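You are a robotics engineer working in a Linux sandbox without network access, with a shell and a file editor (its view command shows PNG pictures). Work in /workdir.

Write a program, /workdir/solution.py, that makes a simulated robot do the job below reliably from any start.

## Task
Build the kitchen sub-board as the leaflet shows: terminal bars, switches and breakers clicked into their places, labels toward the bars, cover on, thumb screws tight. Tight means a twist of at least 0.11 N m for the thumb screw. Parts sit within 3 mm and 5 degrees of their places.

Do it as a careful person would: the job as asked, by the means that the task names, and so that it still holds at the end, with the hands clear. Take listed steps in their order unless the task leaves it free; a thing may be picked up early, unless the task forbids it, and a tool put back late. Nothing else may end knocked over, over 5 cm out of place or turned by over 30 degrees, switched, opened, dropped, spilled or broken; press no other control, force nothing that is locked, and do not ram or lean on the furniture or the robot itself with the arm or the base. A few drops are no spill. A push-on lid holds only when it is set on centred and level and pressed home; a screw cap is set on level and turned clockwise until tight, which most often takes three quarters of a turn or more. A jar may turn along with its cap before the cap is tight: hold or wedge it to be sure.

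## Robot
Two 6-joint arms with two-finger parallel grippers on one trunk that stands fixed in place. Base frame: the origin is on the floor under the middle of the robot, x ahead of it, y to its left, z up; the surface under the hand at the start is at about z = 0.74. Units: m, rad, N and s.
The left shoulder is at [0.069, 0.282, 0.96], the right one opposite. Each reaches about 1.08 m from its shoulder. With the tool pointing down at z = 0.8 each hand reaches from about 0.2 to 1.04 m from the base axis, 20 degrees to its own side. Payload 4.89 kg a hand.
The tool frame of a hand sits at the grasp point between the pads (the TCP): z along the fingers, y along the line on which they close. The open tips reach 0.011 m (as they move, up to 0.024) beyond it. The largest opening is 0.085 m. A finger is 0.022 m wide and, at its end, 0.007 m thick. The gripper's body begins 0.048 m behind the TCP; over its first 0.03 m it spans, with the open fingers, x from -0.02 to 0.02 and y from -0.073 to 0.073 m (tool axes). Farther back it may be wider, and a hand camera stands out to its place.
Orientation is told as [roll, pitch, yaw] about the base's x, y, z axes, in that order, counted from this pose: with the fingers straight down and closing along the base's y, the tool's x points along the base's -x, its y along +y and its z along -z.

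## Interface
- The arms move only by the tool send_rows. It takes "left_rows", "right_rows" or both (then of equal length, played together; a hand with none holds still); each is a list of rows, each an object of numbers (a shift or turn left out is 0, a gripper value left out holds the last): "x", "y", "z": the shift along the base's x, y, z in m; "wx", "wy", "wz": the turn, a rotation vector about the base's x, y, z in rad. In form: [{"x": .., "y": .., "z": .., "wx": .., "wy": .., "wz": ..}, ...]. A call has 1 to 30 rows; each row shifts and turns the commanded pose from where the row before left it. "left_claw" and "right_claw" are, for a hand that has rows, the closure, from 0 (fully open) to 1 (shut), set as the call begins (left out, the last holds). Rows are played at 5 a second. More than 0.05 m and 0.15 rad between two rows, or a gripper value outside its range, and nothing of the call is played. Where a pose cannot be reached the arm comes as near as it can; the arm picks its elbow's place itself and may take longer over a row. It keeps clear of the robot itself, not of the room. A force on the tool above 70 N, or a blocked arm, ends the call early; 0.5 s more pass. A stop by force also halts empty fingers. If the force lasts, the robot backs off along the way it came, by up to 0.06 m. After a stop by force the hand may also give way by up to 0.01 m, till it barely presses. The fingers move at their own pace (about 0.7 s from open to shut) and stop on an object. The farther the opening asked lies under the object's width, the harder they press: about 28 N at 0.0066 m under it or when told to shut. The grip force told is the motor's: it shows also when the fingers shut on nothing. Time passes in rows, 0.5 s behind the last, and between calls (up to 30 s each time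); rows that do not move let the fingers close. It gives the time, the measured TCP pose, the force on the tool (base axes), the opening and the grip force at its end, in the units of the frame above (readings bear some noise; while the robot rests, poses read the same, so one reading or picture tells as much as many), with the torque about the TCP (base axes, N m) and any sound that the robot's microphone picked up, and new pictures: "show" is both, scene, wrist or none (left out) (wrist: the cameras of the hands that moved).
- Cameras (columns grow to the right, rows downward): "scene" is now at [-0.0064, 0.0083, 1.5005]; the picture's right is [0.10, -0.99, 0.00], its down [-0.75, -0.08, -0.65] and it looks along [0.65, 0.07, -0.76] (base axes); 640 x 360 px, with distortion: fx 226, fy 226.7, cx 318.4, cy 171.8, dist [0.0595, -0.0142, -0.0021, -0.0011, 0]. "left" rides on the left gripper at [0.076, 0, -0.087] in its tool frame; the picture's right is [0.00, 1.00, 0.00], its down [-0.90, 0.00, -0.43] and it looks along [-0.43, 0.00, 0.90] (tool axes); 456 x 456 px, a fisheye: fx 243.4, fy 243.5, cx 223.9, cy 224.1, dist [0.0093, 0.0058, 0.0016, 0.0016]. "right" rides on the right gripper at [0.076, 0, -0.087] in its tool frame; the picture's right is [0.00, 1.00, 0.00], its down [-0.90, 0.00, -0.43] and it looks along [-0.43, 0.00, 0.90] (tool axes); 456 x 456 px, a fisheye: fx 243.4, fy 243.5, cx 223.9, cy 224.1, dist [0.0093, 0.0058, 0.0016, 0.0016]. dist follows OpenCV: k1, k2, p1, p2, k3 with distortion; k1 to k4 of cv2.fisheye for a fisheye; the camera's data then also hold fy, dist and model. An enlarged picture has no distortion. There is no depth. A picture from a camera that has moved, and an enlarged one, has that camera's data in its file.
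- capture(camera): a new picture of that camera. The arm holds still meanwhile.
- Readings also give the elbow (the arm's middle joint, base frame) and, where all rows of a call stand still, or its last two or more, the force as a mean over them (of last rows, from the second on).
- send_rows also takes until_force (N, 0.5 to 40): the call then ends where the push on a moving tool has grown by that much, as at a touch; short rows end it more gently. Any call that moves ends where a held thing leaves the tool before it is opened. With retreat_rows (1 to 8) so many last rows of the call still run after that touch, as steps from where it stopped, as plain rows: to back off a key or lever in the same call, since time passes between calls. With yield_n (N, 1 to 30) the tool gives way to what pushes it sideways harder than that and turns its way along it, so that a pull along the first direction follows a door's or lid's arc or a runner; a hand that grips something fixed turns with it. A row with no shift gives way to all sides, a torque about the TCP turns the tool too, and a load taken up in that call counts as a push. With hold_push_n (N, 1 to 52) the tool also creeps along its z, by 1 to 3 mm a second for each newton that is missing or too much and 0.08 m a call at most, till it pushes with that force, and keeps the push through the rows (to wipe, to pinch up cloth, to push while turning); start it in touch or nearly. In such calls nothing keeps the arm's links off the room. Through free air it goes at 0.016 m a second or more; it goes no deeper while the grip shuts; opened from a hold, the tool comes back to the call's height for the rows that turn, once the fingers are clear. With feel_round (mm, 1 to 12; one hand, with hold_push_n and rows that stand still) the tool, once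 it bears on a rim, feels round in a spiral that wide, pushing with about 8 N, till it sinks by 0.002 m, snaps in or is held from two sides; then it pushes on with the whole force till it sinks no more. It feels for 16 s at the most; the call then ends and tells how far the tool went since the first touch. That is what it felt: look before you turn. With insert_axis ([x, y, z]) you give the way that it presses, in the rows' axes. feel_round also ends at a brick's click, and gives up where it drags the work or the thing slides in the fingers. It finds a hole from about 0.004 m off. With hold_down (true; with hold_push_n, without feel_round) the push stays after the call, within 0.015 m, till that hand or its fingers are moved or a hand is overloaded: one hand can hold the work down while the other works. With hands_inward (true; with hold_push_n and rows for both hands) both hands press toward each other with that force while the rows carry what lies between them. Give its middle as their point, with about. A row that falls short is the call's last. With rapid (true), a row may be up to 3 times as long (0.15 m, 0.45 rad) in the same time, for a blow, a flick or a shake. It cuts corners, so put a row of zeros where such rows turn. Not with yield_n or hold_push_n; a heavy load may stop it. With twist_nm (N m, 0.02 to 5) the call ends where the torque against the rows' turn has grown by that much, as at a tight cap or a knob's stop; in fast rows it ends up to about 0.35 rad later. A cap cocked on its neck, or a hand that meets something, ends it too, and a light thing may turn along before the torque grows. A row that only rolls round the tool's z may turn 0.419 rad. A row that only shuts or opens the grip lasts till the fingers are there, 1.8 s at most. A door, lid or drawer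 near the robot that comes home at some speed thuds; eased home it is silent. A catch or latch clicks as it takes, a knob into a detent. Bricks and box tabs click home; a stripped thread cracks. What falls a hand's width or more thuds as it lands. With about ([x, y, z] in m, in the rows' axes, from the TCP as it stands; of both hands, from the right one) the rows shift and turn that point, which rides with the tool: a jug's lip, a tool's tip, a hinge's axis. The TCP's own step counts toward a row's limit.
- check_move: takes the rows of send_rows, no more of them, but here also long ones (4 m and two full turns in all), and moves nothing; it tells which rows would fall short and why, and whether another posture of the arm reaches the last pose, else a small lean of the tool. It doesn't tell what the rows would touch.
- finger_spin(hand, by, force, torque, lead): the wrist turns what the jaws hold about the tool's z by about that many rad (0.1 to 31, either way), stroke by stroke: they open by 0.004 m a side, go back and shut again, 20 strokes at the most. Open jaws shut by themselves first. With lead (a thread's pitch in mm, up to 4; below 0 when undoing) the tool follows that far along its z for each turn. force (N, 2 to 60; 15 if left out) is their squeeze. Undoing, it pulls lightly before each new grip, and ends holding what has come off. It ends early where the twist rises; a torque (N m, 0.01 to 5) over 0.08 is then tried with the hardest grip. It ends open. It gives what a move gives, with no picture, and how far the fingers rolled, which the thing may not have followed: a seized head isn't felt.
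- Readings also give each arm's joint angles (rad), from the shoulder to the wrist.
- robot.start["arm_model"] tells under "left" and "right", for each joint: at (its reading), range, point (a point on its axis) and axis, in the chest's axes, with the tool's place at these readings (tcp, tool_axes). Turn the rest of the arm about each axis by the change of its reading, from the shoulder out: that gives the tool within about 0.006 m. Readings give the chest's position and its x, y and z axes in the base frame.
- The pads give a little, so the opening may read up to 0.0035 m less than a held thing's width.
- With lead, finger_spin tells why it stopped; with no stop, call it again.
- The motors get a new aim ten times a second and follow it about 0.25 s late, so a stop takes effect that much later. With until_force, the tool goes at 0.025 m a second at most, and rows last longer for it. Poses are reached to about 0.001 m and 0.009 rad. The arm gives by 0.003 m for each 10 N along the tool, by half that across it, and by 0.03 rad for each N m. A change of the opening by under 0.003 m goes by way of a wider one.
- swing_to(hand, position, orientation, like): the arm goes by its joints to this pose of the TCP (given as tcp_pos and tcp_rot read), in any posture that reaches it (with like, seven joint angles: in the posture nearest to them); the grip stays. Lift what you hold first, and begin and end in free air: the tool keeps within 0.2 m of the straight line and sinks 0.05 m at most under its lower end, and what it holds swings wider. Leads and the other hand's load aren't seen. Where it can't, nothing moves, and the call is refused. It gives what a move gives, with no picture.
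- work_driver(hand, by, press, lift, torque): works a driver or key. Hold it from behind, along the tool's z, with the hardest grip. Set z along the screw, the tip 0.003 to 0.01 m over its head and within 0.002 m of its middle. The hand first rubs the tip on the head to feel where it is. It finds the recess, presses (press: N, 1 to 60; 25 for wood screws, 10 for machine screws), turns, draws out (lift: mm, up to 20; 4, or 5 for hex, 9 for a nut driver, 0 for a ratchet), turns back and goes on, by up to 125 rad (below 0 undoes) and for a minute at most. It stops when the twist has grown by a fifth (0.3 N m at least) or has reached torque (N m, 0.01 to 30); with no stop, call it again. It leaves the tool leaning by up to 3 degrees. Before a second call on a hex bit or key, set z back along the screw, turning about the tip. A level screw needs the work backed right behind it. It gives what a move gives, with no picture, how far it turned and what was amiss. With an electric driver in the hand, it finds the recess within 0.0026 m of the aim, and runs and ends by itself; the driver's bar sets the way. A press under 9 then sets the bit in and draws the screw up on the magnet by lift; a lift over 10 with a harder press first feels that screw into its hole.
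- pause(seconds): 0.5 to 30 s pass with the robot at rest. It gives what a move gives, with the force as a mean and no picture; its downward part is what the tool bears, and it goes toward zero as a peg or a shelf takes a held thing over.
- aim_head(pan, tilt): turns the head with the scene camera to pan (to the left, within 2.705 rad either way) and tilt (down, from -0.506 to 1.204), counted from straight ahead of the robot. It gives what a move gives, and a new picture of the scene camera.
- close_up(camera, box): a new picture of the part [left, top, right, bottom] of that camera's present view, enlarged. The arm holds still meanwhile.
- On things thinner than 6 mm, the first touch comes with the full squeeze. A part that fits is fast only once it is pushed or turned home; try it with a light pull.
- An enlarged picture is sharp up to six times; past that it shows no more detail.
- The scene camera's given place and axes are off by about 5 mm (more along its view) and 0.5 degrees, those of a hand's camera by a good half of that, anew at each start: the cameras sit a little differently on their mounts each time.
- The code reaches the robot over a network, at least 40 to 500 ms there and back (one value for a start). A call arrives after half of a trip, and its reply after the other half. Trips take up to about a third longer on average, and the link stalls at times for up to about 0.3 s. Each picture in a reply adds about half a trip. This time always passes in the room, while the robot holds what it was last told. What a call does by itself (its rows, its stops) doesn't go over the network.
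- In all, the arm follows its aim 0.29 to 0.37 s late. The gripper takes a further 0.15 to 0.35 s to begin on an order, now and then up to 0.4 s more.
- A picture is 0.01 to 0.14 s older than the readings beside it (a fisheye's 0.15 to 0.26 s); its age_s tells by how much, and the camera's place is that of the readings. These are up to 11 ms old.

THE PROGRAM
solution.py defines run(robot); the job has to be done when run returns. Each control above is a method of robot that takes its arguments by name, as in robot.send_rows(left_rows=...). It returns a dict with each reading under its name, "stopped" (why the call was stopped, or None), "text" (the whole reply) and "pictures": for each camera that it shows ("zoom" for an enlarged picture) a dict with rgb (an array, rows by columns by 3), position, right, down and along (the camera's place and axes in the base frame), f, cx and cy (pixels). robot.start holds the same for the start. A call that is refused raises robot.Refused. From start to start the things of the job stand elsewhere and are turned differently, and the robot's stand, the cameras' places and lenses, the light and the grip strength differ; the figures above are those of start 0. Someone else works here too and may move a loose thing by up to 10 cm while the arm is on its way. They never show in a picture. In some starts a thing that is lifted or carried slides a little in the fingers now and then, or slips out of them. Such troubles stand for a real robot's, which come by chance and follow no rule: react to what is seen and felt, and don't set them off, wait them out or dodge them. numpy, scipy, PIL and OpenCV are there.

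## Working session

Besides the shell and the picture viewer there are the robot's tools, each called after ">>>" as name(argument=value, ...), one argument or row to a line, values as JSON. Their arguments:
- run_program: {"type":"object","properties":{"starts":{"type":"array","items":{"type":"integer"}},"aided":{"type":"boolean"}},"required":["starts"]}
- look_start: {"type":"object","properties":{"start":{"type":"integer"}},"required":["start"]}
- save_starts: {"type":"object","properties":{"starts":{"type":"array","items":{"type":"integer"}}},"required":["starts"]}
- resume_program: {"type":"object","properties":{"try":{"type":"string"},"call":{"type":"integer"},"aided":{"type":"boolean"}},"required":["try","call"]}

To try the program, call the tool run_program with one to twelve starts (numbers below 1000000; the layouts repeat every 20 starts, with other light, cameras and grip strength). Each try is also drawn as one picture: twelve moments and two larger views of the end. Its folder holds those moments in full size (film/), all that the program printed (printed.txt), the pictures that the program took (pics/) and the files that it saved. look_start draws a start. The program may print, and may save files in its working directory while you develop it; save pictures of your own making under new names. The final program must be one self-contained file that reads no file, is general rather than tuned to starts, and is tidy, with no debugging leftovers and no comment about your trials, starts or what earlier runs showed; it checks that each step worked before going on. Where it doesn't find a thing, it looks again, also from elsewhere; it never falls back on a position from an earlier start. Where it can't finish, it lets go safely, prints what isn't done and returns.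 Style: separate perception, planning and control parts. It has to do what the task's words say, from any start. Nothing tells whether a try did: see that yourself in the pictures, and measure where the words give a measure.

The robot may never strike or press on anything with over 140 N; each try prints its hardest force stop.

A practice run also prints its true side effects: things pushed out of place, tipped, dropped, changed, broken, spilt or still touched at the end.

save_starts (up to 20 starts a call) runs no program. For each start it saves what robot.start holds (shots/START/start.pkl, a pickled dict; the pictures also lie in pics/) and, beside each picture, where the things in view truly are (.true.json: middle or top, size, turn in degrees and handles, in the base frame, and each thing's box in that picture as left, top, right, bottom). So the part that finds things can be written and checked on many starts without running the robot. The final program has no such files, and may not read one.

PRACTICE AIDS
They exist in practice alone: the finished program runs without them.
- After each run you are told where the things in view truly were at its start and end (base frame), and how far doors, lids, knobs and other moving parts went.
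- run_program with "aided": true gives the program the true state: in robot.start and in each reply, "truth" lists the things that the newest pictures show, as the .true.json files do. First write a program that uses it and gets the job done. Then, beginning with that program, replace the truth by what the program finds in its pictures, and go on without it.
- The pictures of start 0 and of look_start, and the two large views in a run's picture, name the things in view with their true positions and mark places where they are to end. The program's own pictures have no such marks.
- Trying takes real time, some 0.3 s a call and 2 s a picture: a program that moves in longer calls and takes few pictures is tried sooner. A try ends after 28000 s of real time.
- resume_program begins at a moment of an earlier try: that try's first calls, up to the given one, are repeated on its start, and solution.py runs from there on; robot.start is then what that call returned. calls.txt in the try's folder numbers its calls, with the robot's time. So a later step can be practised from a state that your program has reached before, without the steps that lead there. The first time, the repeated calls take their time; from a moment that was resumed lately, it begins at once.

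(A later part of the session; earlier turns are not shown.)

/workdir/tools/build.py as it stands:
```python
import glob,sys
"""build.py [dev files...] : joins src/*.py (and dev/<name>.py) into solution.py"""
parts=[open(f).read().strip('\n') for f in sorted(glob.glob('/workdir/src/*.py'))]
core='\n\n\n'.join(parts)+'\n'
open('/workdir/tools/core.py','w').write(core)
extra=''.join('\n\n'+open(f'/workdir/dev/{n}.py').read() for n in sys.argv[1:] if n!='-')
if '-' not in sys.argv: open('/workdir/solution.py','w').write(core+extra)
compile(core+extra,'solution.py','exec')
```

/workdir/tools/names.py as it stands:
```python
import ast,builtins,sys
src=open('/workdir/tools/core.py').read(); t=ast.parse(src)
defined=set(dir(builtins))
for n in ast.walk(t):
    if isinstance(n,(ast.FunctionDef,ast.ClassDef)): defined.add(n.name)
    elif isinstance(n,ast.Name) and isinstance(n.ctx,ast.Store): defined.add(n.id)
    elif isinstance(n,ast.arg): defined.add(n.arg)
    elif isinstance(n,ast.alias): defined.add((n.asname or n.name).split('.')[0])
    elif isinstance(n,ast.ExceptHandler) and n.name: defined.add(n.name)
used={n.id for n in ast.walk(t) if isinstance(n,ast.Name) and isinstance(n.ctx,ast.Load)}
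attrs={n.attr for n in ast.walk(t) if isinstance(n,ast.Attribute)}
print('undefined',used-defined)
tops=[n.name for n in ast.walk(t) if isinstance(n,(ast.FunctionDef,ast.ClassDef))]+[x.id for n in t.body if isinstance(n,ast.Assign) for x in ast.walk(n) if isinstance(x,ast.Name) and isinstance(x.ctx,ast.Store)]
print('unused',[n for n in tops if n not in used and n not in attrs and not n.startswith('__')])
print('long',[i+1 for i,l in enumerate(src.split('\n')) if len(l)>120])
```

```bash
cd /workdir; cat src/g_job.py
```

```text
# ======================================================================================
# The job
# ======================================================================================

STATIONS = {"left": ((0.58, 0.22), (0.81, 0.22), (0.81, 0.56), (0.58, 0.56)),
            "right": ((0.58, -0.12), (0.81, -0.12), (0.81, -0.46), (0.58, -0.46))}
MORE_STATIONS = {"left": ((0.42, 0.3), (0.7, 0.05), (0.7, 0.4), (0.7, 0.72), (0.42, 0.6)),
                 "right": ((0.42, -0.1), (0.7, -0.29), (0.7, -0.62), (0.42, -0.45))}
STATION_HEIGHT = 0.35
SIDE_STEPS = ((-0.1, 0), (0.01, 0.12), (0.01, -0.12))
# For calibration: how the hand leans forward and outward, its roll, and where the box is in the camera's frame.
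SQUINTS = ((0, 0, 0, (0, -0.04, 0.22)), (0, 0, 1.7, (0.12, -0.08, 0.26)), (0, 0.4, 0.8, (0, -0.05, 0.36)),
           (0.4, 0, 0, (0, -0.13, 0.25)), (0, 0, -1.7, (-0.12, -0.08, 0.26)), (0, -0.4, -0.8, (0, -0.03, 0.24)),
           (0, 0, 2.6, (0, -0.04, 0.3)), (-0.3, 0, 0, (0, -0.04, 0.3)))
# Where one push after another aims, in mm from the seat along the box's x and y.
AIMS = ((0, 0), (0.7, 0), (-0.7, 0), (0, 0.7), (0, -0.7), (0, 0), (1.5, 0), (-1.5, 0), (1, 0.8), (-1, -0.8),
        (1, -0.8), (-1, 0.8), (0, 0), (2, 0.5), (-2, -0.5), (0, 1.4), (0, -1.4), (2, -0.5), (-2, 0.5), (0, 0))
TRIES = 4
MOST_STROKES, MOST_WRINGS = 60, 6


def around(thing, pose, border):
    """The corners of a box around the thing at this pose, with a border at its sides."""
    corners = apply(pose, thing.shape.corners)
    low, high = corners.min(0) - (border, border, 0), corners.max(0) + (border, border, 0)
    return np.array(list(itertools.product(*zip(low, high))))


class Job:
    def __init__(self, robot):
        self.scene = Scene()
        self.head = Head(robot)
        self.hands = {name: Hand(robot, name) for name in STATIONS}
        self.has_stock = False
        self.setbacks = Counter()           # for each step
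        self.tight = []                     # the thumb screws that have taken the twist
        self.shunned = defaultdict(list)    # for each part, the tool poses at which grasps have failed
        self.taken_from = None              # where the part in the hand lay

    # ---- getting about

    def travel(self, hand, goal):
        hand.follow(route(hand.rig, hand.aim, goal, self.scene, self.scene.obstacles(hand.load)))

    def hover(self, hand, pose):
        """Brings the hand to travelling height over the pose, or as near to that as is free."""
        self.travel(hand, perch(hand.rig, pose, self.scene, self.scene.obstacles(hand.load)))

    def station(self, x, y, height=STATION_HEIGHT):
        return shift(x, y, self.scene.table_z + height) @ DOWN

    def park(self, hand):
        goal = self.station(0.42, 0.64 * hand.arm.side)
        if apart(hand.pose, goal)[0] > 0.02:
            self.travel(hand, goal)

    def use(self, name):
        """That hand, once the other is out of its way."""
        for other in self.hands.values():
            if other.name != name:
                self.park(other)
        return self.hands[name]

    def hand_for(self, place):
        """The hand that is to look at a place: the one on that side or, near the middle, the one that is nearer."""
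        return self.use(min(self.hands.values(), key=lambda hand: 0.2 * np.linalg.norm(hand.pose[:3, 3] - place)
                            - hand.arm.side * (place[1] - 0.04)).name)

    # ---- looking

    def survey(self, stations):
        """Wide pictures from the stations."""
        views = []
        for name, places in stations.items():
            for x, y in places:
                hand = self.use(name)
                self.hover(hand, self.station(x, y))
                hand.spread(WIDEST)
                views.append(hand.look())
        return views

    def inspect(self, points):
        """Enlarged pictures of the points, from several sides."""
        middle, views = points.mean(0), []
        hand = self.hand_for(middle)
        for dx, dy in SIDE_STEPS:
            self.hover(hand, self.station(max(middle[0] + dx, 0.36), middle[1] + dy, 0.26))
            hand.spread(WIDEST)
            views.append(hand.look(points))
        return views

    def locate(self, thing, views, thorough=False):
        """Notes the thing's pose, or None. A part that is not plain from the views is inspected."""
        scene = self.scene
        if not isinstance(thing, Part):
            scene.search(thing, views)
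            return
        for fit in scene.candidates(thing, views, thorough):
            thing.pose = fit.pose
            if fit.weight > SURE_FIT:
                return
            close = self.inspect(around(thing, thing.pose, 0.03))
            fit = scene.best_fit_at(thing, scene.sights(close, thing), thing.middle[:2], thorough)
            if fit.weight > GOOD_FIT:
                thing.pose = fit.pose
                scene.track(thing, close + views, GOOD_FIT)
                return
        thing.pose = None

    def find(self, thing):
        """Looks for a thing that is not where it was: around its last place, then all over the table."""
        thing.lose()
        views = []
        if thing.last_place is not None:
            guess = resting(thing.shape, Z, 0, np.r_[thing.last_place[:2], self.scene.table_z])
            views = self.inspect(around(thing, guess, 0.11))
        for stations, thorough in (({}, False), ({}, True), (STATIONS, False), (MORE_STATIONS, False), ({}, True)):
            views += self.survey(stations)
            if views:
                self.locate(thing, views, thorough)
            if thing.pose is not None:
                return
        raise Setback(f"the {thing.name} is not to be found")

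    def calibrate(self, name):
        """Finds how a hand's camera sits, from pictures of the box taken at several angles and distances."""
        scene, box, views = self.scene, self.scene.box, []
        if box.pose is None:
            self.find(box)
        hand = self.use(name)
        for forward, outward, roll, seen_at in SQUINTS:
            side = hand.arm.side
            pose = hand.arm.pose_at(box.middle, unit(np.array([forward, outward * side, -1])), roll)
            pose = shift(*(box.middle - apply(pose @ hand.mount, seen_at))) @ pose
            if len(views) < 6 and hand.rig.slack([pose], scene.obstacles(), 0.03) > 0.015:
                self.travel(hand, pose)
                views.append(hand.look(apply(box.pose, box.shape.corners)))
        if not scene.calibrate(hand.camera, views):
            raise Setback("the pictures of the box do not agree")

    def take_stock(self):
        """Surveys the table, calibrates both hand cameras and finds everything."""
        scene = self.scene = Scene()
        views = self.survey(STATIONS)
        for hand in self.hands.values():
            self.park(hand)
        head_views = [self.head.look(pan, 0.62) for pan in (0.2, -0.3)]
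        for camera in (self.head.camera, *(hand.camera for hand in self.hands.values())):
            camera.balance([view for view in views + head_views if view.camera is camera], scene.table_z)
        scene.measure_table(views)
        scene.search(scene.box, views, rough=True)
        for stand in scene.stands:
            scene.search_stand(stand, views + head_views)
        for name in self.hands:
            self.calibrate(name)
        scene.sharpen_stands(views)
        for thing in sorted(scene.parts, key=lambda part: part.colour in ("slate", "dark")) + scene.boards:
            self.locate(thing, views)
        scene.search_block(views)
        self.has_stock = True

    def check_part(self, hand, part, border):
        """Brings a loose part's pose up to date. Tells whether it is still where it was."""
        before = part.pose
        if not self.scene.track(part, [hand.look(around(part, before, border))], keep_height=part.is_round):
            self.find(part)
        distance, angle = apart(before, part.pose)
        return distance < 4 * MM and angle * part.shape.radius < 4 * MM

    def check_hold(self, hand):
        """Measures how the part sits in the fingers. Tells whether it could be made out."""
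        part = hand.load
        found = self.scene.track_held(part, hand.look(around(part, part.pose, 6 * MM)), hand.pose)
        hand.hold = inv(hand.pose) @ part.pose
        return found

    def check_box(self, hand, part, border):
        """Measures where the box is, by the surroundings of the part's seat. Tells whether it is still where it was."""
        scene, before = self.scene, self.scene.box.pose
        if not any(scene.track(scene.box, [hand.look(around(part, before @ part.seat, b))]) for b in (border, 0.15)):
            raise Setback("the box is not where it was")
        return apart(before, scene.box.pose)[0] < 4 * MM

    def check_fitted(self):
        """Inspects the fitted parts that can still be got at. Those out of their seats count as loose again."""
        scene, box = self.scene, self.scene.box
        covered = any(part.mouth for part in scene.fitted)
        parts = [part for part in scene.fitted if (part.is_round or not covered) and part not in self.tight]
        views = self.inspect(around(box, box.pose, 0)) if parts else []
        scene.track(box, views)
        for part in parts:
            scene.review(part, views)

    # ---- handling

    def grasp(self, part):
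        """Takes hold of the part where it is. Returns the hand and the plan. Grasps that fail are shunned."""
        shunned = self.shunned[part]
        if part.pose is None:
            self.find(part)
        if part.is_round and not self.scene.track(part, self.inspect(around(part, part.pose, 0.02)), SURE_FIT):
            self.find(part)
        for _ in range(4):
            plan = Planner(self.scene, part, [hand.arm for hand in self.hands.values()]).first_transfer(shunned)
            shunned.append(part.pose @ plan.tool)
            hand = self.use(plan.arm.name)
            ready = plan.tool @ shift(z=-standoff(part, plan.tool, plan.opening))
            self.hover(hand, part.pose @ ready)
            hand.spread(plan.opening)
            if self.check_part(hand, part, 0.035):
                self.travel(hand, part.pose @ ready)
                if self.check_part(hand, part, 0.012):
                    break
            shunned.pop()
        else:
            raise Setback("it is never where it was seen last")
        grip = part.pose @ plan.tool
        hand.feel(part.pose @ ready @ shift(z=6 * MM), 4)
        if hand.feel(grip, 4) and apart(hand.pose, grip)[0] > 3 * MM:
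            hand.follow([part.pose @ ready])
            raise Setback("a finger met something on the way down")
        self.taken_from, part.clicked = part.pose, False
        hand.take(part, plan.width)
        hand.hold = squared(hand.hold, inv(plan.tool))
        shunned.pop()
        return hand, plan

    def lift(self, hand):
        if hand.feel(shift(z=0.025) @ hand.aim, 8):
            self.let_go(hand)
            raise Setback("it is stuck where it lies")

    def let_go(self, hand):
        """Opens the fingers a little and draws the hand back from the part."""
        part, opening = hand.load, hand.width + 2 * RELEASE_GAP
        back = standoff(part, inv(hand.hold), opening)
        hand.spread(opening)
        hand.follow([hand.aim @ shift(z=-back)])

    def set_down(self, hand, targets=()):
        """Sets what the hand holds down at one of the targets, or else at any free place."""
        scene, part = self.scene, hand.load
        self.hover(hand, hand.aim)
        self.check_hold(hand)
        tool, obstacles = inv(hand.hold), scene.obstacles(part)
        others = [turned_around(part, *rest) for rest in itertools.product(part.rests, free_places(scene, part))]
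        for group in (targets, *others, [self.taken_from]):
            upright = [target for target in group if lean(target @ tool) < MOST_LEAN + 0.2]
            choice = best_put(hand.arm, upright, tool, hand.width, obstacles)
            if choice:
                goal = choice[1] @ tool
                self.travel(hand, shift(z=0.015) @ goal)
                hand.feel(shift(z=-5 * MM) @ goal, 3, 3 * MM)
                self.let_go(hand)
                return
        raise Setback("there is no place to set it down")

    def seated_tool(self, hand, seat):
        """Where the tool is once its load sits at this seat, if the hand has room there."""
        goal = self.scene.box.pose @ seat @ inv(hand.hold)
        if Rig(hand.arm, hand.width).slack([goal], self.scene.obstacles(hand.load)) < -3 * MM:
            raise Setback("held as it is, the hand has no room at the seat")
        return goal

    def check_load(self, hand, border):
        """Measures the hold and the box. Tells whether both are about as they were."""
        before = hand.hold
        if not self.check_hold(hand):
            raise Setback("it does not sit in the fingers as it should")
        return self.check_box(hand, hand.load, border) and apart(before, hand.hold)[0] < 4 * MM

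    def insert(self, hand, seat):
        """Brings the hand's load over its seat and pushes it home."""
        part, box = hand.load, self.scene.box
        for _ in range(3):
            self.hover(hand, self.seated_tool(hand, seat))
            if self.check_load(hand, 0.07):
                break
        start = shift(*box.pose[:3, :3] @ part.lead_in) @ self.seated_tool(hand, seat)
        self.travel(hand, shift(z=max(0.0, hand.aim[2, 3] - start[2, 3])) @ start)
        for attempt in range(len(AIMS)):
            met = hand.feel(start, 4)
            if met:
                hand.follow([shift(z=6 * MM) @ hand.aim])
            steady = self.check_load(hand, 0.04)
            goal = self.seated_tool(hand, seat)
            if steady and not met and self.push_home(hand, goal, attempt):
                return
            start = shift(*box.pose[:3, :3] @ part.lead_in) @ goal
            start[2, 3] = start[2, 3] if met else goal[2, 3] + part.lead_in[2]
        raise Setback("it does not go into its seat")

    def push_home(self, hand, goal, attempt):
        """One push from over the seat. Tells whether the part went home; if not, it is lifted again.
        Later attempts aim a little to one side or another."""
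        part = hand.load
        goal = shift(*self.scene.box.pose[:3, :2] @ AIMS[attempt] * MM) @ goal
        hand.feel(shift(z=min(part.lead_in[2], hand.aim[2, 3] - goal[2, 3])) @ goal, 4, 2 * MM)
        if (self.ease_in if part.mouth else self.click_in)(hand, goal[2, 3]):
            return True
        hand.feel(shift(z=goal[2, 3] + part.lead_in[2] - hand.aim[2, 3]) @ hand.aim, 7, 2 * MM)
        return False

    @staticmethod
    def click_in(hand, z):
        """Pushes the hand down to the height z. Tells whether its load has clicked in or bears a light pull."""
        part = hand.load
        for force in (part.push, 1.3 * part.push):
            hand.press(z, force)
            if part.clicked:
                return hand.pose[2, 3] - z < 2.5 * MM
        if hand.pose[2, 3] - z < 1.2 * MM and hand.feel(shift(z=5 * MM) @ hand.aim, 3, 0.3 * MM):
            hand.press(z, part.push)
            part.clicked = True
        return part.clicked

    @staticmethod
    def ease_in(hand, z):
        """Lowers the hand to the height z, jiggling the load once it is guided. Tells whether it got there."""
        hand.press(z, hand.load.push)
        for _ in range(3):
            if 2.5 * MM < hand.pose[2, 3] - z < hand.load.mouth:
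                hand.jiggle()
        return hand.pose[2, 3] - z <= 2.5 * MM

    def fit(self, part):
        """Takes the part to its seat, if need be by way of other places, and checks it there."""
        scene = self.scene
        if not (scene.is_seated(part) and (part.mouth or part.clicked)):
            hand, plan = self.grasp(part)
            for _ in range(MOST_REGRASPS + 2):
                if not plan.to_seat:
                    self.lift(hand)
                    self.set_down(hand, [plan.target])
                    hand, plan = self.grasp(part)
            if not plan.to_seat:
                self.let_go(hand)
                raise Setback("setting it down does not bring it nearer to its seat")
            if scene.is_seated(part, above=9 * MM):
                seat = scene.seat_of(part, part.pose)
                home = self.push_home(hand, self.seated_tool(hand, seat), 0)
            else:
                seat, home = scene.seat_of(part, plan.target), False
            if not home:
                self.lift(hand)
                self.insert(hand, seat)
            self.let_go(hand)
            hand.spread(max(hand.opening, 0.06))
            view = hand.look(around(part, scene.box.pose @ part.seat, 0.04))
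            if not (scene.track(scene.box, [view]) and scene.track(part, [view]) and scene.is_seated(part)):
                raise Setback("it is not in its seat")
        scene.join(part)

    def tighten(self, screw):
        """Runs a thumb screw down, stroke by stroke, until it takes the twist that makes it tight."""
        scene, box = self.scene, self.scene.box
        arm, tool = plan_turning(scene, screw, [hand.arm for hand in self.hands.values()])
        hand = self.use(arm.name)
        for height in (0.09, 0.025):
            self.travel(hand, shift(z=height) @ box.pose @ tool)
            hand.spread(SCREW_HEAD + 2 * RELEASE_GAP)
            self.check_box(hand, screw, 0.07)
        grip = box.pose @ tool
        hand.feel(shift(z=0.02) @ grip, 4)
        if hand.feel(grip, 4) and apart(hand.pose, grip)[0] > 3 * MM:
            raise Setback("a finger met something on the way down")
        try:
            twist = self.run_down(hand, grip)
        finally:
            hand.spread(SCREW_HEAD + 2 * RELEASE_GAP)
            hand.follow([shift(z=0.03) @ hand.aim])
        if twist < TIGHT:
            raise Setback("it does not get tight")
        print(f"The {screw.name} is tight at {twist:.2f} N m.")
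        self.tight.append(screw)

    @staticmethod
    def run_down(hand, grip):
        """Turns a screw until it bears a firm twist, or a tight one twice in a row. Returns the twist that it bore."""
        twists = [0.0]
        for _ in range(MOST_STROKES):
            if hand.stroke(grip, SCREW_HEAD):
                twists.append(hand.wring(grip, SCREW_HEAD))
                if twists[-1] > FIRM or min(twists[-2:]) >= TIGHT or len(twists) > MOST_WRINGS:
                    break
        return twists[-1]

    # ---- the whole

    def free_hands(self):
        for hand in self.hands.values():
            if hand.load and hand.feel(shift(z=0.02) @ hand.aim, 7, 2 * MM):
                self.let_go(hand)
            if hand.load:
                self.set_down(hand)
            self.hover(hand, hand.aim)

    def recover(self):
        """Frees both hands and brings the scene up to date."""
        scene = self.scene
        self.free_hands()
        views = self.survey(STATIONS)
        large = [part for part in scene.loose if not part.tumbles]     # these may lie on the box and hide it
        for thing in (*large, scene.box, *(part for part in scene.loose if part.tumbles)):
            if thing.pose is None and thing.last_place is None:
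                continue
            if thing.pose is None or not scene.track(thing, views, GOOD_FIT if thing.is_round else FAIR_FIT):
                self.find(thing)
        self.check_fitted()

    def steps_left(self):
        """The steps that are not done, in their order: what each is called, how it is done, and to what.
        The screws may be tightened in any order, so they take turns after setbacks."""
        fitting = [(f"fitting the {part.name}", self.fit, part) for part in self.scene.loose]
        tightening = [(f"tightening the {screw.name}", self.tighten, screw)
                      for screw in self.scene.parts if screw.is_round and screw not in self.tight]
        return fitting + sorted(tightening, key=lambda step: self.setbacks[step[0]])

    def build(self):
        """Does one step after the other. After a setback it sees how things stand and goes on from there."""
        upset = False
        while self.steps_left():
            what, step, part = self.steps_left()[0]
            try:
                if not self.has_stock:
                    self.take_stock()
                elif upset:
                    self.recover()
                else:
                    step(part)
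                upset = False
            except Setback as setback:
                print(f"{what}: {setback}")
                self.setbacks[what] += 1
                upset = True
                if self.setbacks[what] >= TRIES:
                    raise

    def withdraw(self):
        """Sets down what is still held and takes the hands away."""
        try:
            self.free_hands()
            for hand in self.hands.values():
                self.park(hand)
        except Setback as setback:
            print(f"taking the hands away: {setback}")


def run(robot):
    job = Job(robot)
    try:
        job.build()
    except Setback as reason:
        print(f"Given up: {reason}")
    job.withdraw()
    undone = [what for what, *_ in job.steps_left()]
    print("Not done: " + "; ".join(undone) if undone else "The sub-board is built.")
```

```bash
cd /workdir; cat src/f_control.py; cat dev/log.py; cat tools/lg.sh
```

```text
# ======================================================================================
# Control
# ======================================================================================

ROW_KEYS = ("x", "y", "z", "wx", "wy", "wz")
STILL = np.zeros(6)
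# Twists in N m: one that shows a screw to be tight in spite of the reading's noise, and one that leaves no doubt.
TIGHT, FIRM = 0.125, 0.18
WIDE_BOX = (96, 40, 352, 296)   # the part of a hand camera's picture that the fingers leave free


def thinned(start, poses):
    """As few of the close-set poses as keep each step within a row's limits."""
    kept = [start]
    for pose, following in zip(poses, poses[1:]):
        distance, angle = apart(kept[-1], following)
        if distance > 0.046 or angle > 0.135:
            kept.append(pose)
    return kept[1:] + poses[-1:]


class Hand:
    """One arm's hand: its readings, its camera and its motions."""

    def __init__(self, robot, name):
        self.robot, self.name = robot, name
        self.arm, self.camera = Arm(name), Camera()
        self.load = self.hold = self.width = None   # what it holds, that thing's pose in the tool, how wide
        self._read(robot.start)
        self.aim = self.pose                        # the commanded pose, from which the rows count
        picture = robot.start["pictures"].get(name) or robot.capture(camera=name)["pictures"][name]
        self.mount = inv(self.pose) @ stated_pose(picture)
        self.lens = picture["f"], np.array([picture["cx"], picture["cy"]]), picture["rgb"].shape[0]

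    def _moved_to(self, pose):
        self.pose = pose
        if self.load:
            self.load.pose = pose @ self.hold

    def _read(self, reply):
        axes = Rotation.from_euler("xyz", reply[f"{self.name}_tcp_rot"]).as_matrix()
        self._moved_to(frame(axes, reply[f"{self.name}_tcp_pos"]) @ DOWN)
        self.opening = reply[f"{self.name}_opening"]
        self.pressing = np.linalg.norm(reply[f"{self.name}_force"]) > 8
        self.twist = -self.pose[:3, 2] @ reply[f"{self.name}_wrist_torque"]     # against a clockwise turn

    @property
    def rig(self):
        load = self.load.shape.solids(2 * MM).at(self.hold) if self.load else None
        return Rig(self.arm, self.opening, load)

    def _send(self, steps, opening=None, **options):
        """Plays the steps as rows. Tells whether the call was stopped."""
        options[f"{self.name}_rows"] = [dict(zip(ROW_KEYS, map(float, step))) for step in steps]
        if opening is not None:
            options[f"{self.name}_claw"] = float(np.clip(1 - opening / WIDEST, 0, 1))
        try:
            reply = self.robot.send_rows(**options)
        except self.robot.Refused as refusal:
            raise Setback(f"a move was refused: {refusal}") from refusal
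        self._read(reply)
        for step in steps:
            self.aim = nudge(self.aim, step)
        if "hold_push_n" in options:
            self.aim[2, 3] = self.pose[2, 3]
        self._correct_aim(bool(reply["stopped"]), np.any(steps))
        for sound in ("snap", "pop"):
            if self.load and sound in str(reply.get("heard")):
                self.load.clicked = sound == "snap"
        if self.load and (self.opening < self.width - 5 * MM or "left the tool" in str(reply["stopped"])):
            self.width = self.opening
            if self.opening < 2 * MM or reply["stopped"]:
                self.load.lose()
                self.load = None
            raise Setback("it slipped in the fingers")
        return bool(reply["stopped"])

    def _correct_aim(self, stopped, has_moved):
        """The arm scatters about its aim and gives under load, so a reading corrects the aim only in part,
        unless the rows were cut short."""
        scatter = step_between(self.aim, self.pose)
        fell_short = np.linalg.norm(scatter[:3]) > 6 * MM or np.linalg.norm(scatter[3:]) > 0.03
        if stopped or not self.pressing:
            self.aim = nudge(self.aim, scatter * (1 if stopped or fell_short else 0.2 * has_moved))

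    def _play(self, poses, rest, **options):
        steps = [step_between(a, b) for a, b in zip([self.aim, *poses], poses)]
        return self._send(steps + [STILL] * rest, **options)

    def follow(self, waypoints):
        """Goes through the waypoints in free air and comes to rest."""
        stops = [self.aim, *waypoints]
        poses = [pose for a, b in zip(stops, stops[1:]) if max(apart(a, b)) > 1e-4
                 for pose in thinned(a, self.arm.sweep(a, b))]
        while poses:
            now, poses = line(self.aim, poses[0], 0.049, 0.148) + poses[1:24], poses[24:]
            self._play(now, 0 if poses else 3)
            if apart(self.pose, now[-1])[0] > 0.012:
                raise Setback("the arm fell short")

    def feel(self, goal, force, length=5 * MM):
        """Goes straight to the goal unless the push grows by the force. Tells whether it did."""
        distance, angle = apart(self.aim, goal)
        poses = line(self.aim, goal, max(length, distance / 28), max(0.04, angle / 28))
        return self._play(poses, 0, until_force=force)

    def press(self, z, force):
        """Pushes straight down with the force, towards the height z, and then takes the pressure off."""
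        if not self.feel(shift(z=z - (4 + 0.7 * force) * MM - self.aim[2, 3]) @ self.aim, force, 0.15 * MM * force):
            self._play(line(self.aim, self.pose, 5 * MM), 1)

    def jiggle(self):
        """Lets the load sink under a light push while the hand draws small circles."""
        circles = [shift(*apply(turn(Z * k * np.pi / 3), X * 1.2 * MM)) @ self.aim for k in range(23)]
        self._play([*circles, self.aim], 0, hold_push_n=1.5, insert_axis=[0, 0, -1])

    def spread(self, opening):
        """Sets the fingers to an opening; what they held is let go."""
        self.load = None
        if abs(opening - self.opening) > 1.5 * MM:
            self._send([STILL] * 2, opening)

    def take(self, part, width):
        """Shuts the fingers on the part."""
        before = self.opening
        if self._send([STILL] * 3, 0.0):    # a stop halts the fingers
            self._send([STILL] * 3, 0.0)
        if abs(self.opening - width) > 2.5 * MM:
            self.spread(before)
            raise Setback("the fingers did not shut on it as planned")
        self.load, self.hold, self.width = part, inv(self.pose) @ part.pose, width

    def roll_to(self, goal, opening, pace=0.4, **options):
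        """Sets the fingers, then rolls the hand about its own axis to the goal. Tells whether it was stopped."""
        angle = step_between(self.aim, goal)[3:] @ goal[:3, 2]
        count = int(abs(angle) / pace) + 1
        rolls = [np.r_[0, 0, 0, goal[:3, 2] * angle / count]] * count
        return self._send([STILL, step_between(self.aim, goal @ turn(-Z * angle)), *rolls], opening, **options)

    def stroke(self, middle, width):
        """Turns a knob clockwise by one stroke. Tells whether it resists."""
        self.roll_to(middle @ turn(-Z * STROKE / 2), width + 2 * RELEASE_GAP)
        return self.roll_to(middle @ turn(Z * STROKE / 2), 0.0, 0.2, twist_nm=FIRM) or self.twist > 0.7 * TIGHT

    def wring(self, middle, width, step=0.06):
        """One stroke in small steps, until the twist is firm or the fingers have slipped round the knob.
        Returns the greatest twist that lasted for some steps."""
        self.roll_to(middle @ turn(-Z * STROKE / 2), width + 2 * RELEASE_GAP)
        self._send([STILL] * 2, 0.0)
        twists, lasting = [0.0] * 3, 0.0
        for _ in range(int(STROKE / step)):
            self._send([np.r_[0, 0, 0, middle[:3, 2] * step]])
            twists.append(self.twist)
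            lasting = max(lasting, np.mean(twists[-4:]))
            if lasting > FIRM:
                break
        return lasting

    def look(self, points=None):
        """A picture of the points, or a wide one."""
        box = WIDE_BOX
        if points is not None:
            f, centre, size = self.lens
            local = apply(inv(self.pose @ self.mount), points)
            pixels = centre + f * unit(local[:, :2]) * np.arctan2(np.hypot(*local[:, :2].T), local[:, 2])[:, None]
            low, high = np.clip([pixels.min(0), pixels.max(0)], 50, size - 50)
            half = max((high - low).max() / 2, 38)
            middle = np.clip((low + high) / 2, half + 30, size - half - 30)
            box = np.clip([*(middle - half), *(middle + half)], 0, size)
        picture = self.robot.close_up(camera=self.name, box=[int(side) for side in box])["pictures"]["zoom"]
        self._moved_to(stated_pose(picture) @ inv(self.mount))
        return View(picture, self.camera, [(hand_shape(self.opening), self.pose)])


class Head:
    def __init__(self, robot):
        self.robot, self.camera = robot, Camera()

    def look(self, pan, tilt):
        whole = self.robot.aim_head(pan=pan, tilt=tilt)["pictures"]["scene"]
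        centre, half = np.array([whole["cx"], whole["cy"]]), whole["f"] * np.array([0.62, 0.35])
        box = np.clip([centre - half, centre + half], 0, whole["rgb"].shape[1::-1])
        reply = self.robot.close_up(camera="scene", box=[int(side) for side in box.ravel()])
        return View(reply["pictures"]["zoom"], self.camera)
import pickle, time, traceback, os
LOG = dict(views=[], truth={}, t=0.0, n=globals().get('RESUME_N', 0), job=None, wall=time.time(), cpu=time.process_time())
def say(*a):
    with open('log.txt', 'a') as f:
        print('%3d %5.0f' % (LOG['n'], LOG['t']), *a, file=f)
def r1(v, k=1e3, n=1): return '[' + ' '.join('%.*f' % (n, x * k) for x in np.ravel(v)) + ']'
TRUE = {'back box': 'sub-board back box', 'cover': 'sub-board cover', 'main switch': 'red main switch', 'trip switch': 'grey trip switch', 'hob breaker': 'purple hob breaker', 'oven breaker': 'orange oven breaker', 'socket breaker': 'teal socket breaker', 'light breaker': 'yellow light breaker', 'first thumb screw': 'thumb screw', 'second thumb screw': 'thumb screw'}
def versus(name, shape, pose):
    if pose is None: return 'None'
    m = apply(pose, shape.middle if name != 'back box' else (0, 0, 0.0355)); yaw = np.degrees(np.arctan2(pose[1, 0], pose[0, 0])); tilt = np.degrees(np.arccos(np.clip(pose[2, 2], -1, 1)))
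    s = '%s y%.1f t%.1f' % (r1(m), yaw, tilt)
    ts = LOG['truth'].get(TRUE.get(name, name))
    if ts:
        t = min(ts, key=lambda t: np.linalg.norm(m - t['centre']))
        s += ' | true d%s y%.0f t%.0f' % (r1(m - t['centre']), t['yaw'], t['tilt'])
    return s
class Spy:
    def __init__(self, robot):
        self._r = robot; self.start = robot.start; self.Refused = robot.Refused; self._truth(robot.start)
    def _truth(self, o):
        t = o.get('truth') or []; t = t if isinstance(t, list) else t.get('things', [])
        if t:
            LOG['truth'] = {}
            for k in t:
                if 'size' in k: LOG['truth'].setdefault(k['name'], []).append(k)
    def __getattr__(self, name):
        f = getattr(self._r, name)
        def call(**k):
            o = f(**k); LOG['n'] += 1; LOG['t'] = o.get('t', LOG['t']); self._truth(o)
            if name in ('send_rows', 'finger_spin'):
                h = k.get('hand') or ('left' if 'left_rows' in k else 'right')
                opts = {a: (round(b, 2) if isinstance(b, float) else b) for a, b in k.items() if not a.endswith('rows') and a != 'hand'}
                if opts or o.get('stopped') or o.get('heard') or LOG.get('all'):
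                    say('   ', h[0], len(k.get(h + '_rows', [])), opts, r1(o[h + '_tcp_pos']), 'F', r1(o[h + '_force'], 1, 0), 'Tz %.2f' % o[h + '_wrist_torque'][2], 'w%.1f' % (o[h + '_opening'] * 1e3), 'g%.0f' % o[h + '_gripper_force'], str(o.get('stopped') or '').replace(' (%s hand)' % h, '').replace('stopped in row ', '').replace('the force on the tool', 'F')[:int(LOG.get('w', 40))], o.get('heard') or '')
            return o
        return call
def wrap(owner, name, after=None, before=None):
    get = (lambda: owner[name]) if isinstance(owner, dict) else (lambda: getattr(owner, name))
    f = get()
    def g(*a, **k):
        if before: before(*a, **k)
        t0 = time.process_time()
        try: r = f(*a, **k)
        except Setback as e:
            if not getattr(e, 'said', 0): say('!!', name, e); e.said = 1
            raise
        if after: after(r, time.process_time() - t0, *a, **k)
        return r
    if isinstance(owner, dict): owner[name] = g
    else: setattr(owner, name, g)
def name_of(shape):
    s = LOG['job'].scene
    return next((t.name for t in [s.box, *s.parts, *s.stands, *s.boards, s.block] if t.shape is shape), '?')
def fit_text(f, shape): return 'e%.2f c%.2f s%.1f %s' % (f.edges, f.colours, f.seen, versus(name_of(shape), shape, f.pose))
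def keep_view(v, dt, who, *a):
    job = LOG['job']; s = job.scene; v.number = len(LOG['views'])
    hand = getattr(who, 'name', 'scene')
    if hand != 'scene':
        pass
    LOG['views'].append(dict(n=LOG['n'], hand=hand, png=cv2.imencode('.png', v.rgb.astype(np.uint8))[1], stated=v.stated, f=v.f, centre=v.centre, tool=getattr(who, 'pose', None), opening=getattr(who, 'opening', None),
        load=getattr(getattr(who, 'load', None), 'name', None), before={t.name: t.pose for t in s.known()}, fitted=[p.name for p in s.fitted], truth=LOG['truth'], fits=[]))
def said_fit(f, dt, sights, shape, *a, **k):
    ns = [s.view.number for s in sights]
    for n in ns: LOG['views'][n]['fits'].append((name_of(shape), f.pose, f.edges, f.colours))
    say('  see', name_of(shape)[:9], 'v%s' % (ns[0] if len(ns) == 1 else len(ns) * '*'), fit_text(f, shape))
def said_plan(p, dt, planner, *a, **k):
    part = planner.part
    t = part.pose @ p.tool
    say('  plan', p.arm.name, 'seat' if p.to_seat else 'DOWN at ' + r1(p.target[:3, 3], n=0), 'w%.0f/%.0f' % (p.width * 1e3, p.opening * 1e3), 'tcp', r1(p.tool[:3, 3], n=0), 'z', r1(p.tool[:3, 2], 1, 2), 'lean %.2f/%.2f' % (lean(t), lean(p.target @ p.tool)), 'roll %.1f/%.1f' % (p.arm.roll(t), p.arm.roll(p.target @ p.tool)), '%.0fs' % dt)
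G = globals()
wrap(Hand, 'look', keep_view); wrap(Head, 'look', keep_view)
wrap(G, 'follow_up', said_fit); wrap(Planner, 'first_transfer', said_plan); wrap(G, 'route')
wrap(Scene, 'best_fit_at', lambda f, dt, s, th, sights, spot, thorough=False, *a, **k: say('  spot', th.name[:9], 'T' * thorough, r1(spot, n=0), 'v%d-%d' % (min(x.view.number for x in sights), max(x.view.number for x in sights)), fit_text(f, th.shape), '%.0fs' % dt))
wrap(Scene, 'search_block', lambda f, dt, s, *a: say('  block', fit_text(f, s.block.shape)))
wrap(Scene, 'calibrate', lambda ok, dt, s, cam, vs: say('  cal', ok, len(vs), r1(step_between(frame(), cam.correction)), versus('back box', s.box.shape, s.box.pose)))
wrap(Scene, 'track_held', lambda ok, dt, s, part, v, tool: say('  held', ok, r1(step_between(part._before, part.pose)[:3] @ tool[:3, :3]), r1(step_between(part._before, part.pose)[3:] @ tool[:3, :3], n=0)), lambda s, part, v, tool: setattr(part, '_before', part.pose))
wrap(Scene, 'join', lambda ok, dt, s, part: part.pose is not None and say('  JOIN', part.name, r1(step_between(s.seat_of(part, part.pose), inv(s.box.pose) @ part.pose))))
wrap(Job, 'push_home', lambda ok, dt, j, hand, goal, *a: say('  push', ok, r1(step_between(goal, hand.pose))))
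wrap(Hand, 'press', lambda r, dt, h, z, f: say('  pressed %.1f' % ((h.pose[2, 3] - z) * 1e3), r1(step_between(h.load.seat, inv(LOG['job'].scene.box.pose) @ h.load.pose)[:3])))
for n in ('grasp', 'insert', 'set_down', 'recover', 'find', 'check_load', 'tighten', 'fit', 'calibrate'):
    if hasattr(Job, n): wrap(Job, n, before=(lambda n: lambda *a, **k: say(' ', n.upper(), getattr(a[-1], 'name', '')))(n) if n in ('set_down', 'recover', 'find') else None)
def save_state(job, tag):
    s = job.scene
    state = dict(poses={t.name: t.pose for t in [s.box, *s.parts, *s.stands, *s.boards, s.block]}, fitted=[p.name for p in s.fitted], table_z=s.table_z, cams={n: (h.camera.correction, h.camera.table) for n, h in job.hands.items()}, head=job.head.camera.table, mounts={n: h.mount for n, h in job.hands.items()})
    LOG.setdefault('states', {})[LOG['n']] = (tag, state)
for n in ('fit', 'tighten'): wrap(Job, n, before=(lambda n: lambda j, p: (say('==', n.replace('fit', 'fitt') + 'ing the', p.name), save_state(j, n + ' ' + p.name)))(n))
wrap(Job, 'recover', lambda r, dt, j: say('  recovered; loose', [p.name[:5] for p in j.scene.loose]))
wrap(Planner, 'first_transfer', before=lambda *a: save_state(LOG['job'], 'plan'))
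_init = Job.__init__
def _job_init(self, robot):
    LOG['job'] = self; _init(self, robot)
    if 'RESUME' in G:
        st = pickle.loads(bytes.fromhex(RESUME)); s = self.scene; s.table_z = st['table_z']
        for t in [s.box, *s.parts, *s.stands, *s.boards, s.block]: t.pose = None if st['poses'][t.name] is None else np.array(st['poses'][t.name])
        for p in s.parts:
            if p.name in st['fitted']: s.join(p)
        for n, h in self.hands.items(): h.camera.correction, h.camera.table = map(np.array, st['cams'][n])
        self.has_stock = True
Job.__init__ = _job_init
_run = run
def run(robot):
    try: _run(Spy(robot))
    except Exception:
        say(traceback.format_exc()); print('crash')
    finally:
        save_state(LOG['job'], 'end'); say('cpu %.0f wall %.0f' % (time.process_time() - LOG['cpu'], time.time() - LOG['wall']))
        pickle.dump({k: v for k, v in LOG.items() if k != 'job'}, open('log.pkl', 'wb'))
#!/bin/bash
# lg.sh RUN from to [nosee]
awk -v a=$2 -v b=$3 '$1>=a && $1<=b' /workdir/runs/$1*/log.txt | { if [ -n "$4" ]; then grep -v "  see \|  spot"; else cat; fi; } | sed -E "s/'(left|right)_claw'/c/; s/'twist_nm'/tw/; s/'until_force'/uf/; s/'hold_push_n'/hp/; s/F changed by as much as was asked; t/STOP/; s/ +/ /g; s/ Tz [-0-9.]+//; s/^ //" | cut -c1-150
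```

```bash
cd /workdir; export OMP_NUM_THREADS=1 OPENBLAS_NUM_THREADS=1; python tools/build.py log; python tools/names.py; cp -r src src_028
```

```text
undefined set()
unused []
long []
```

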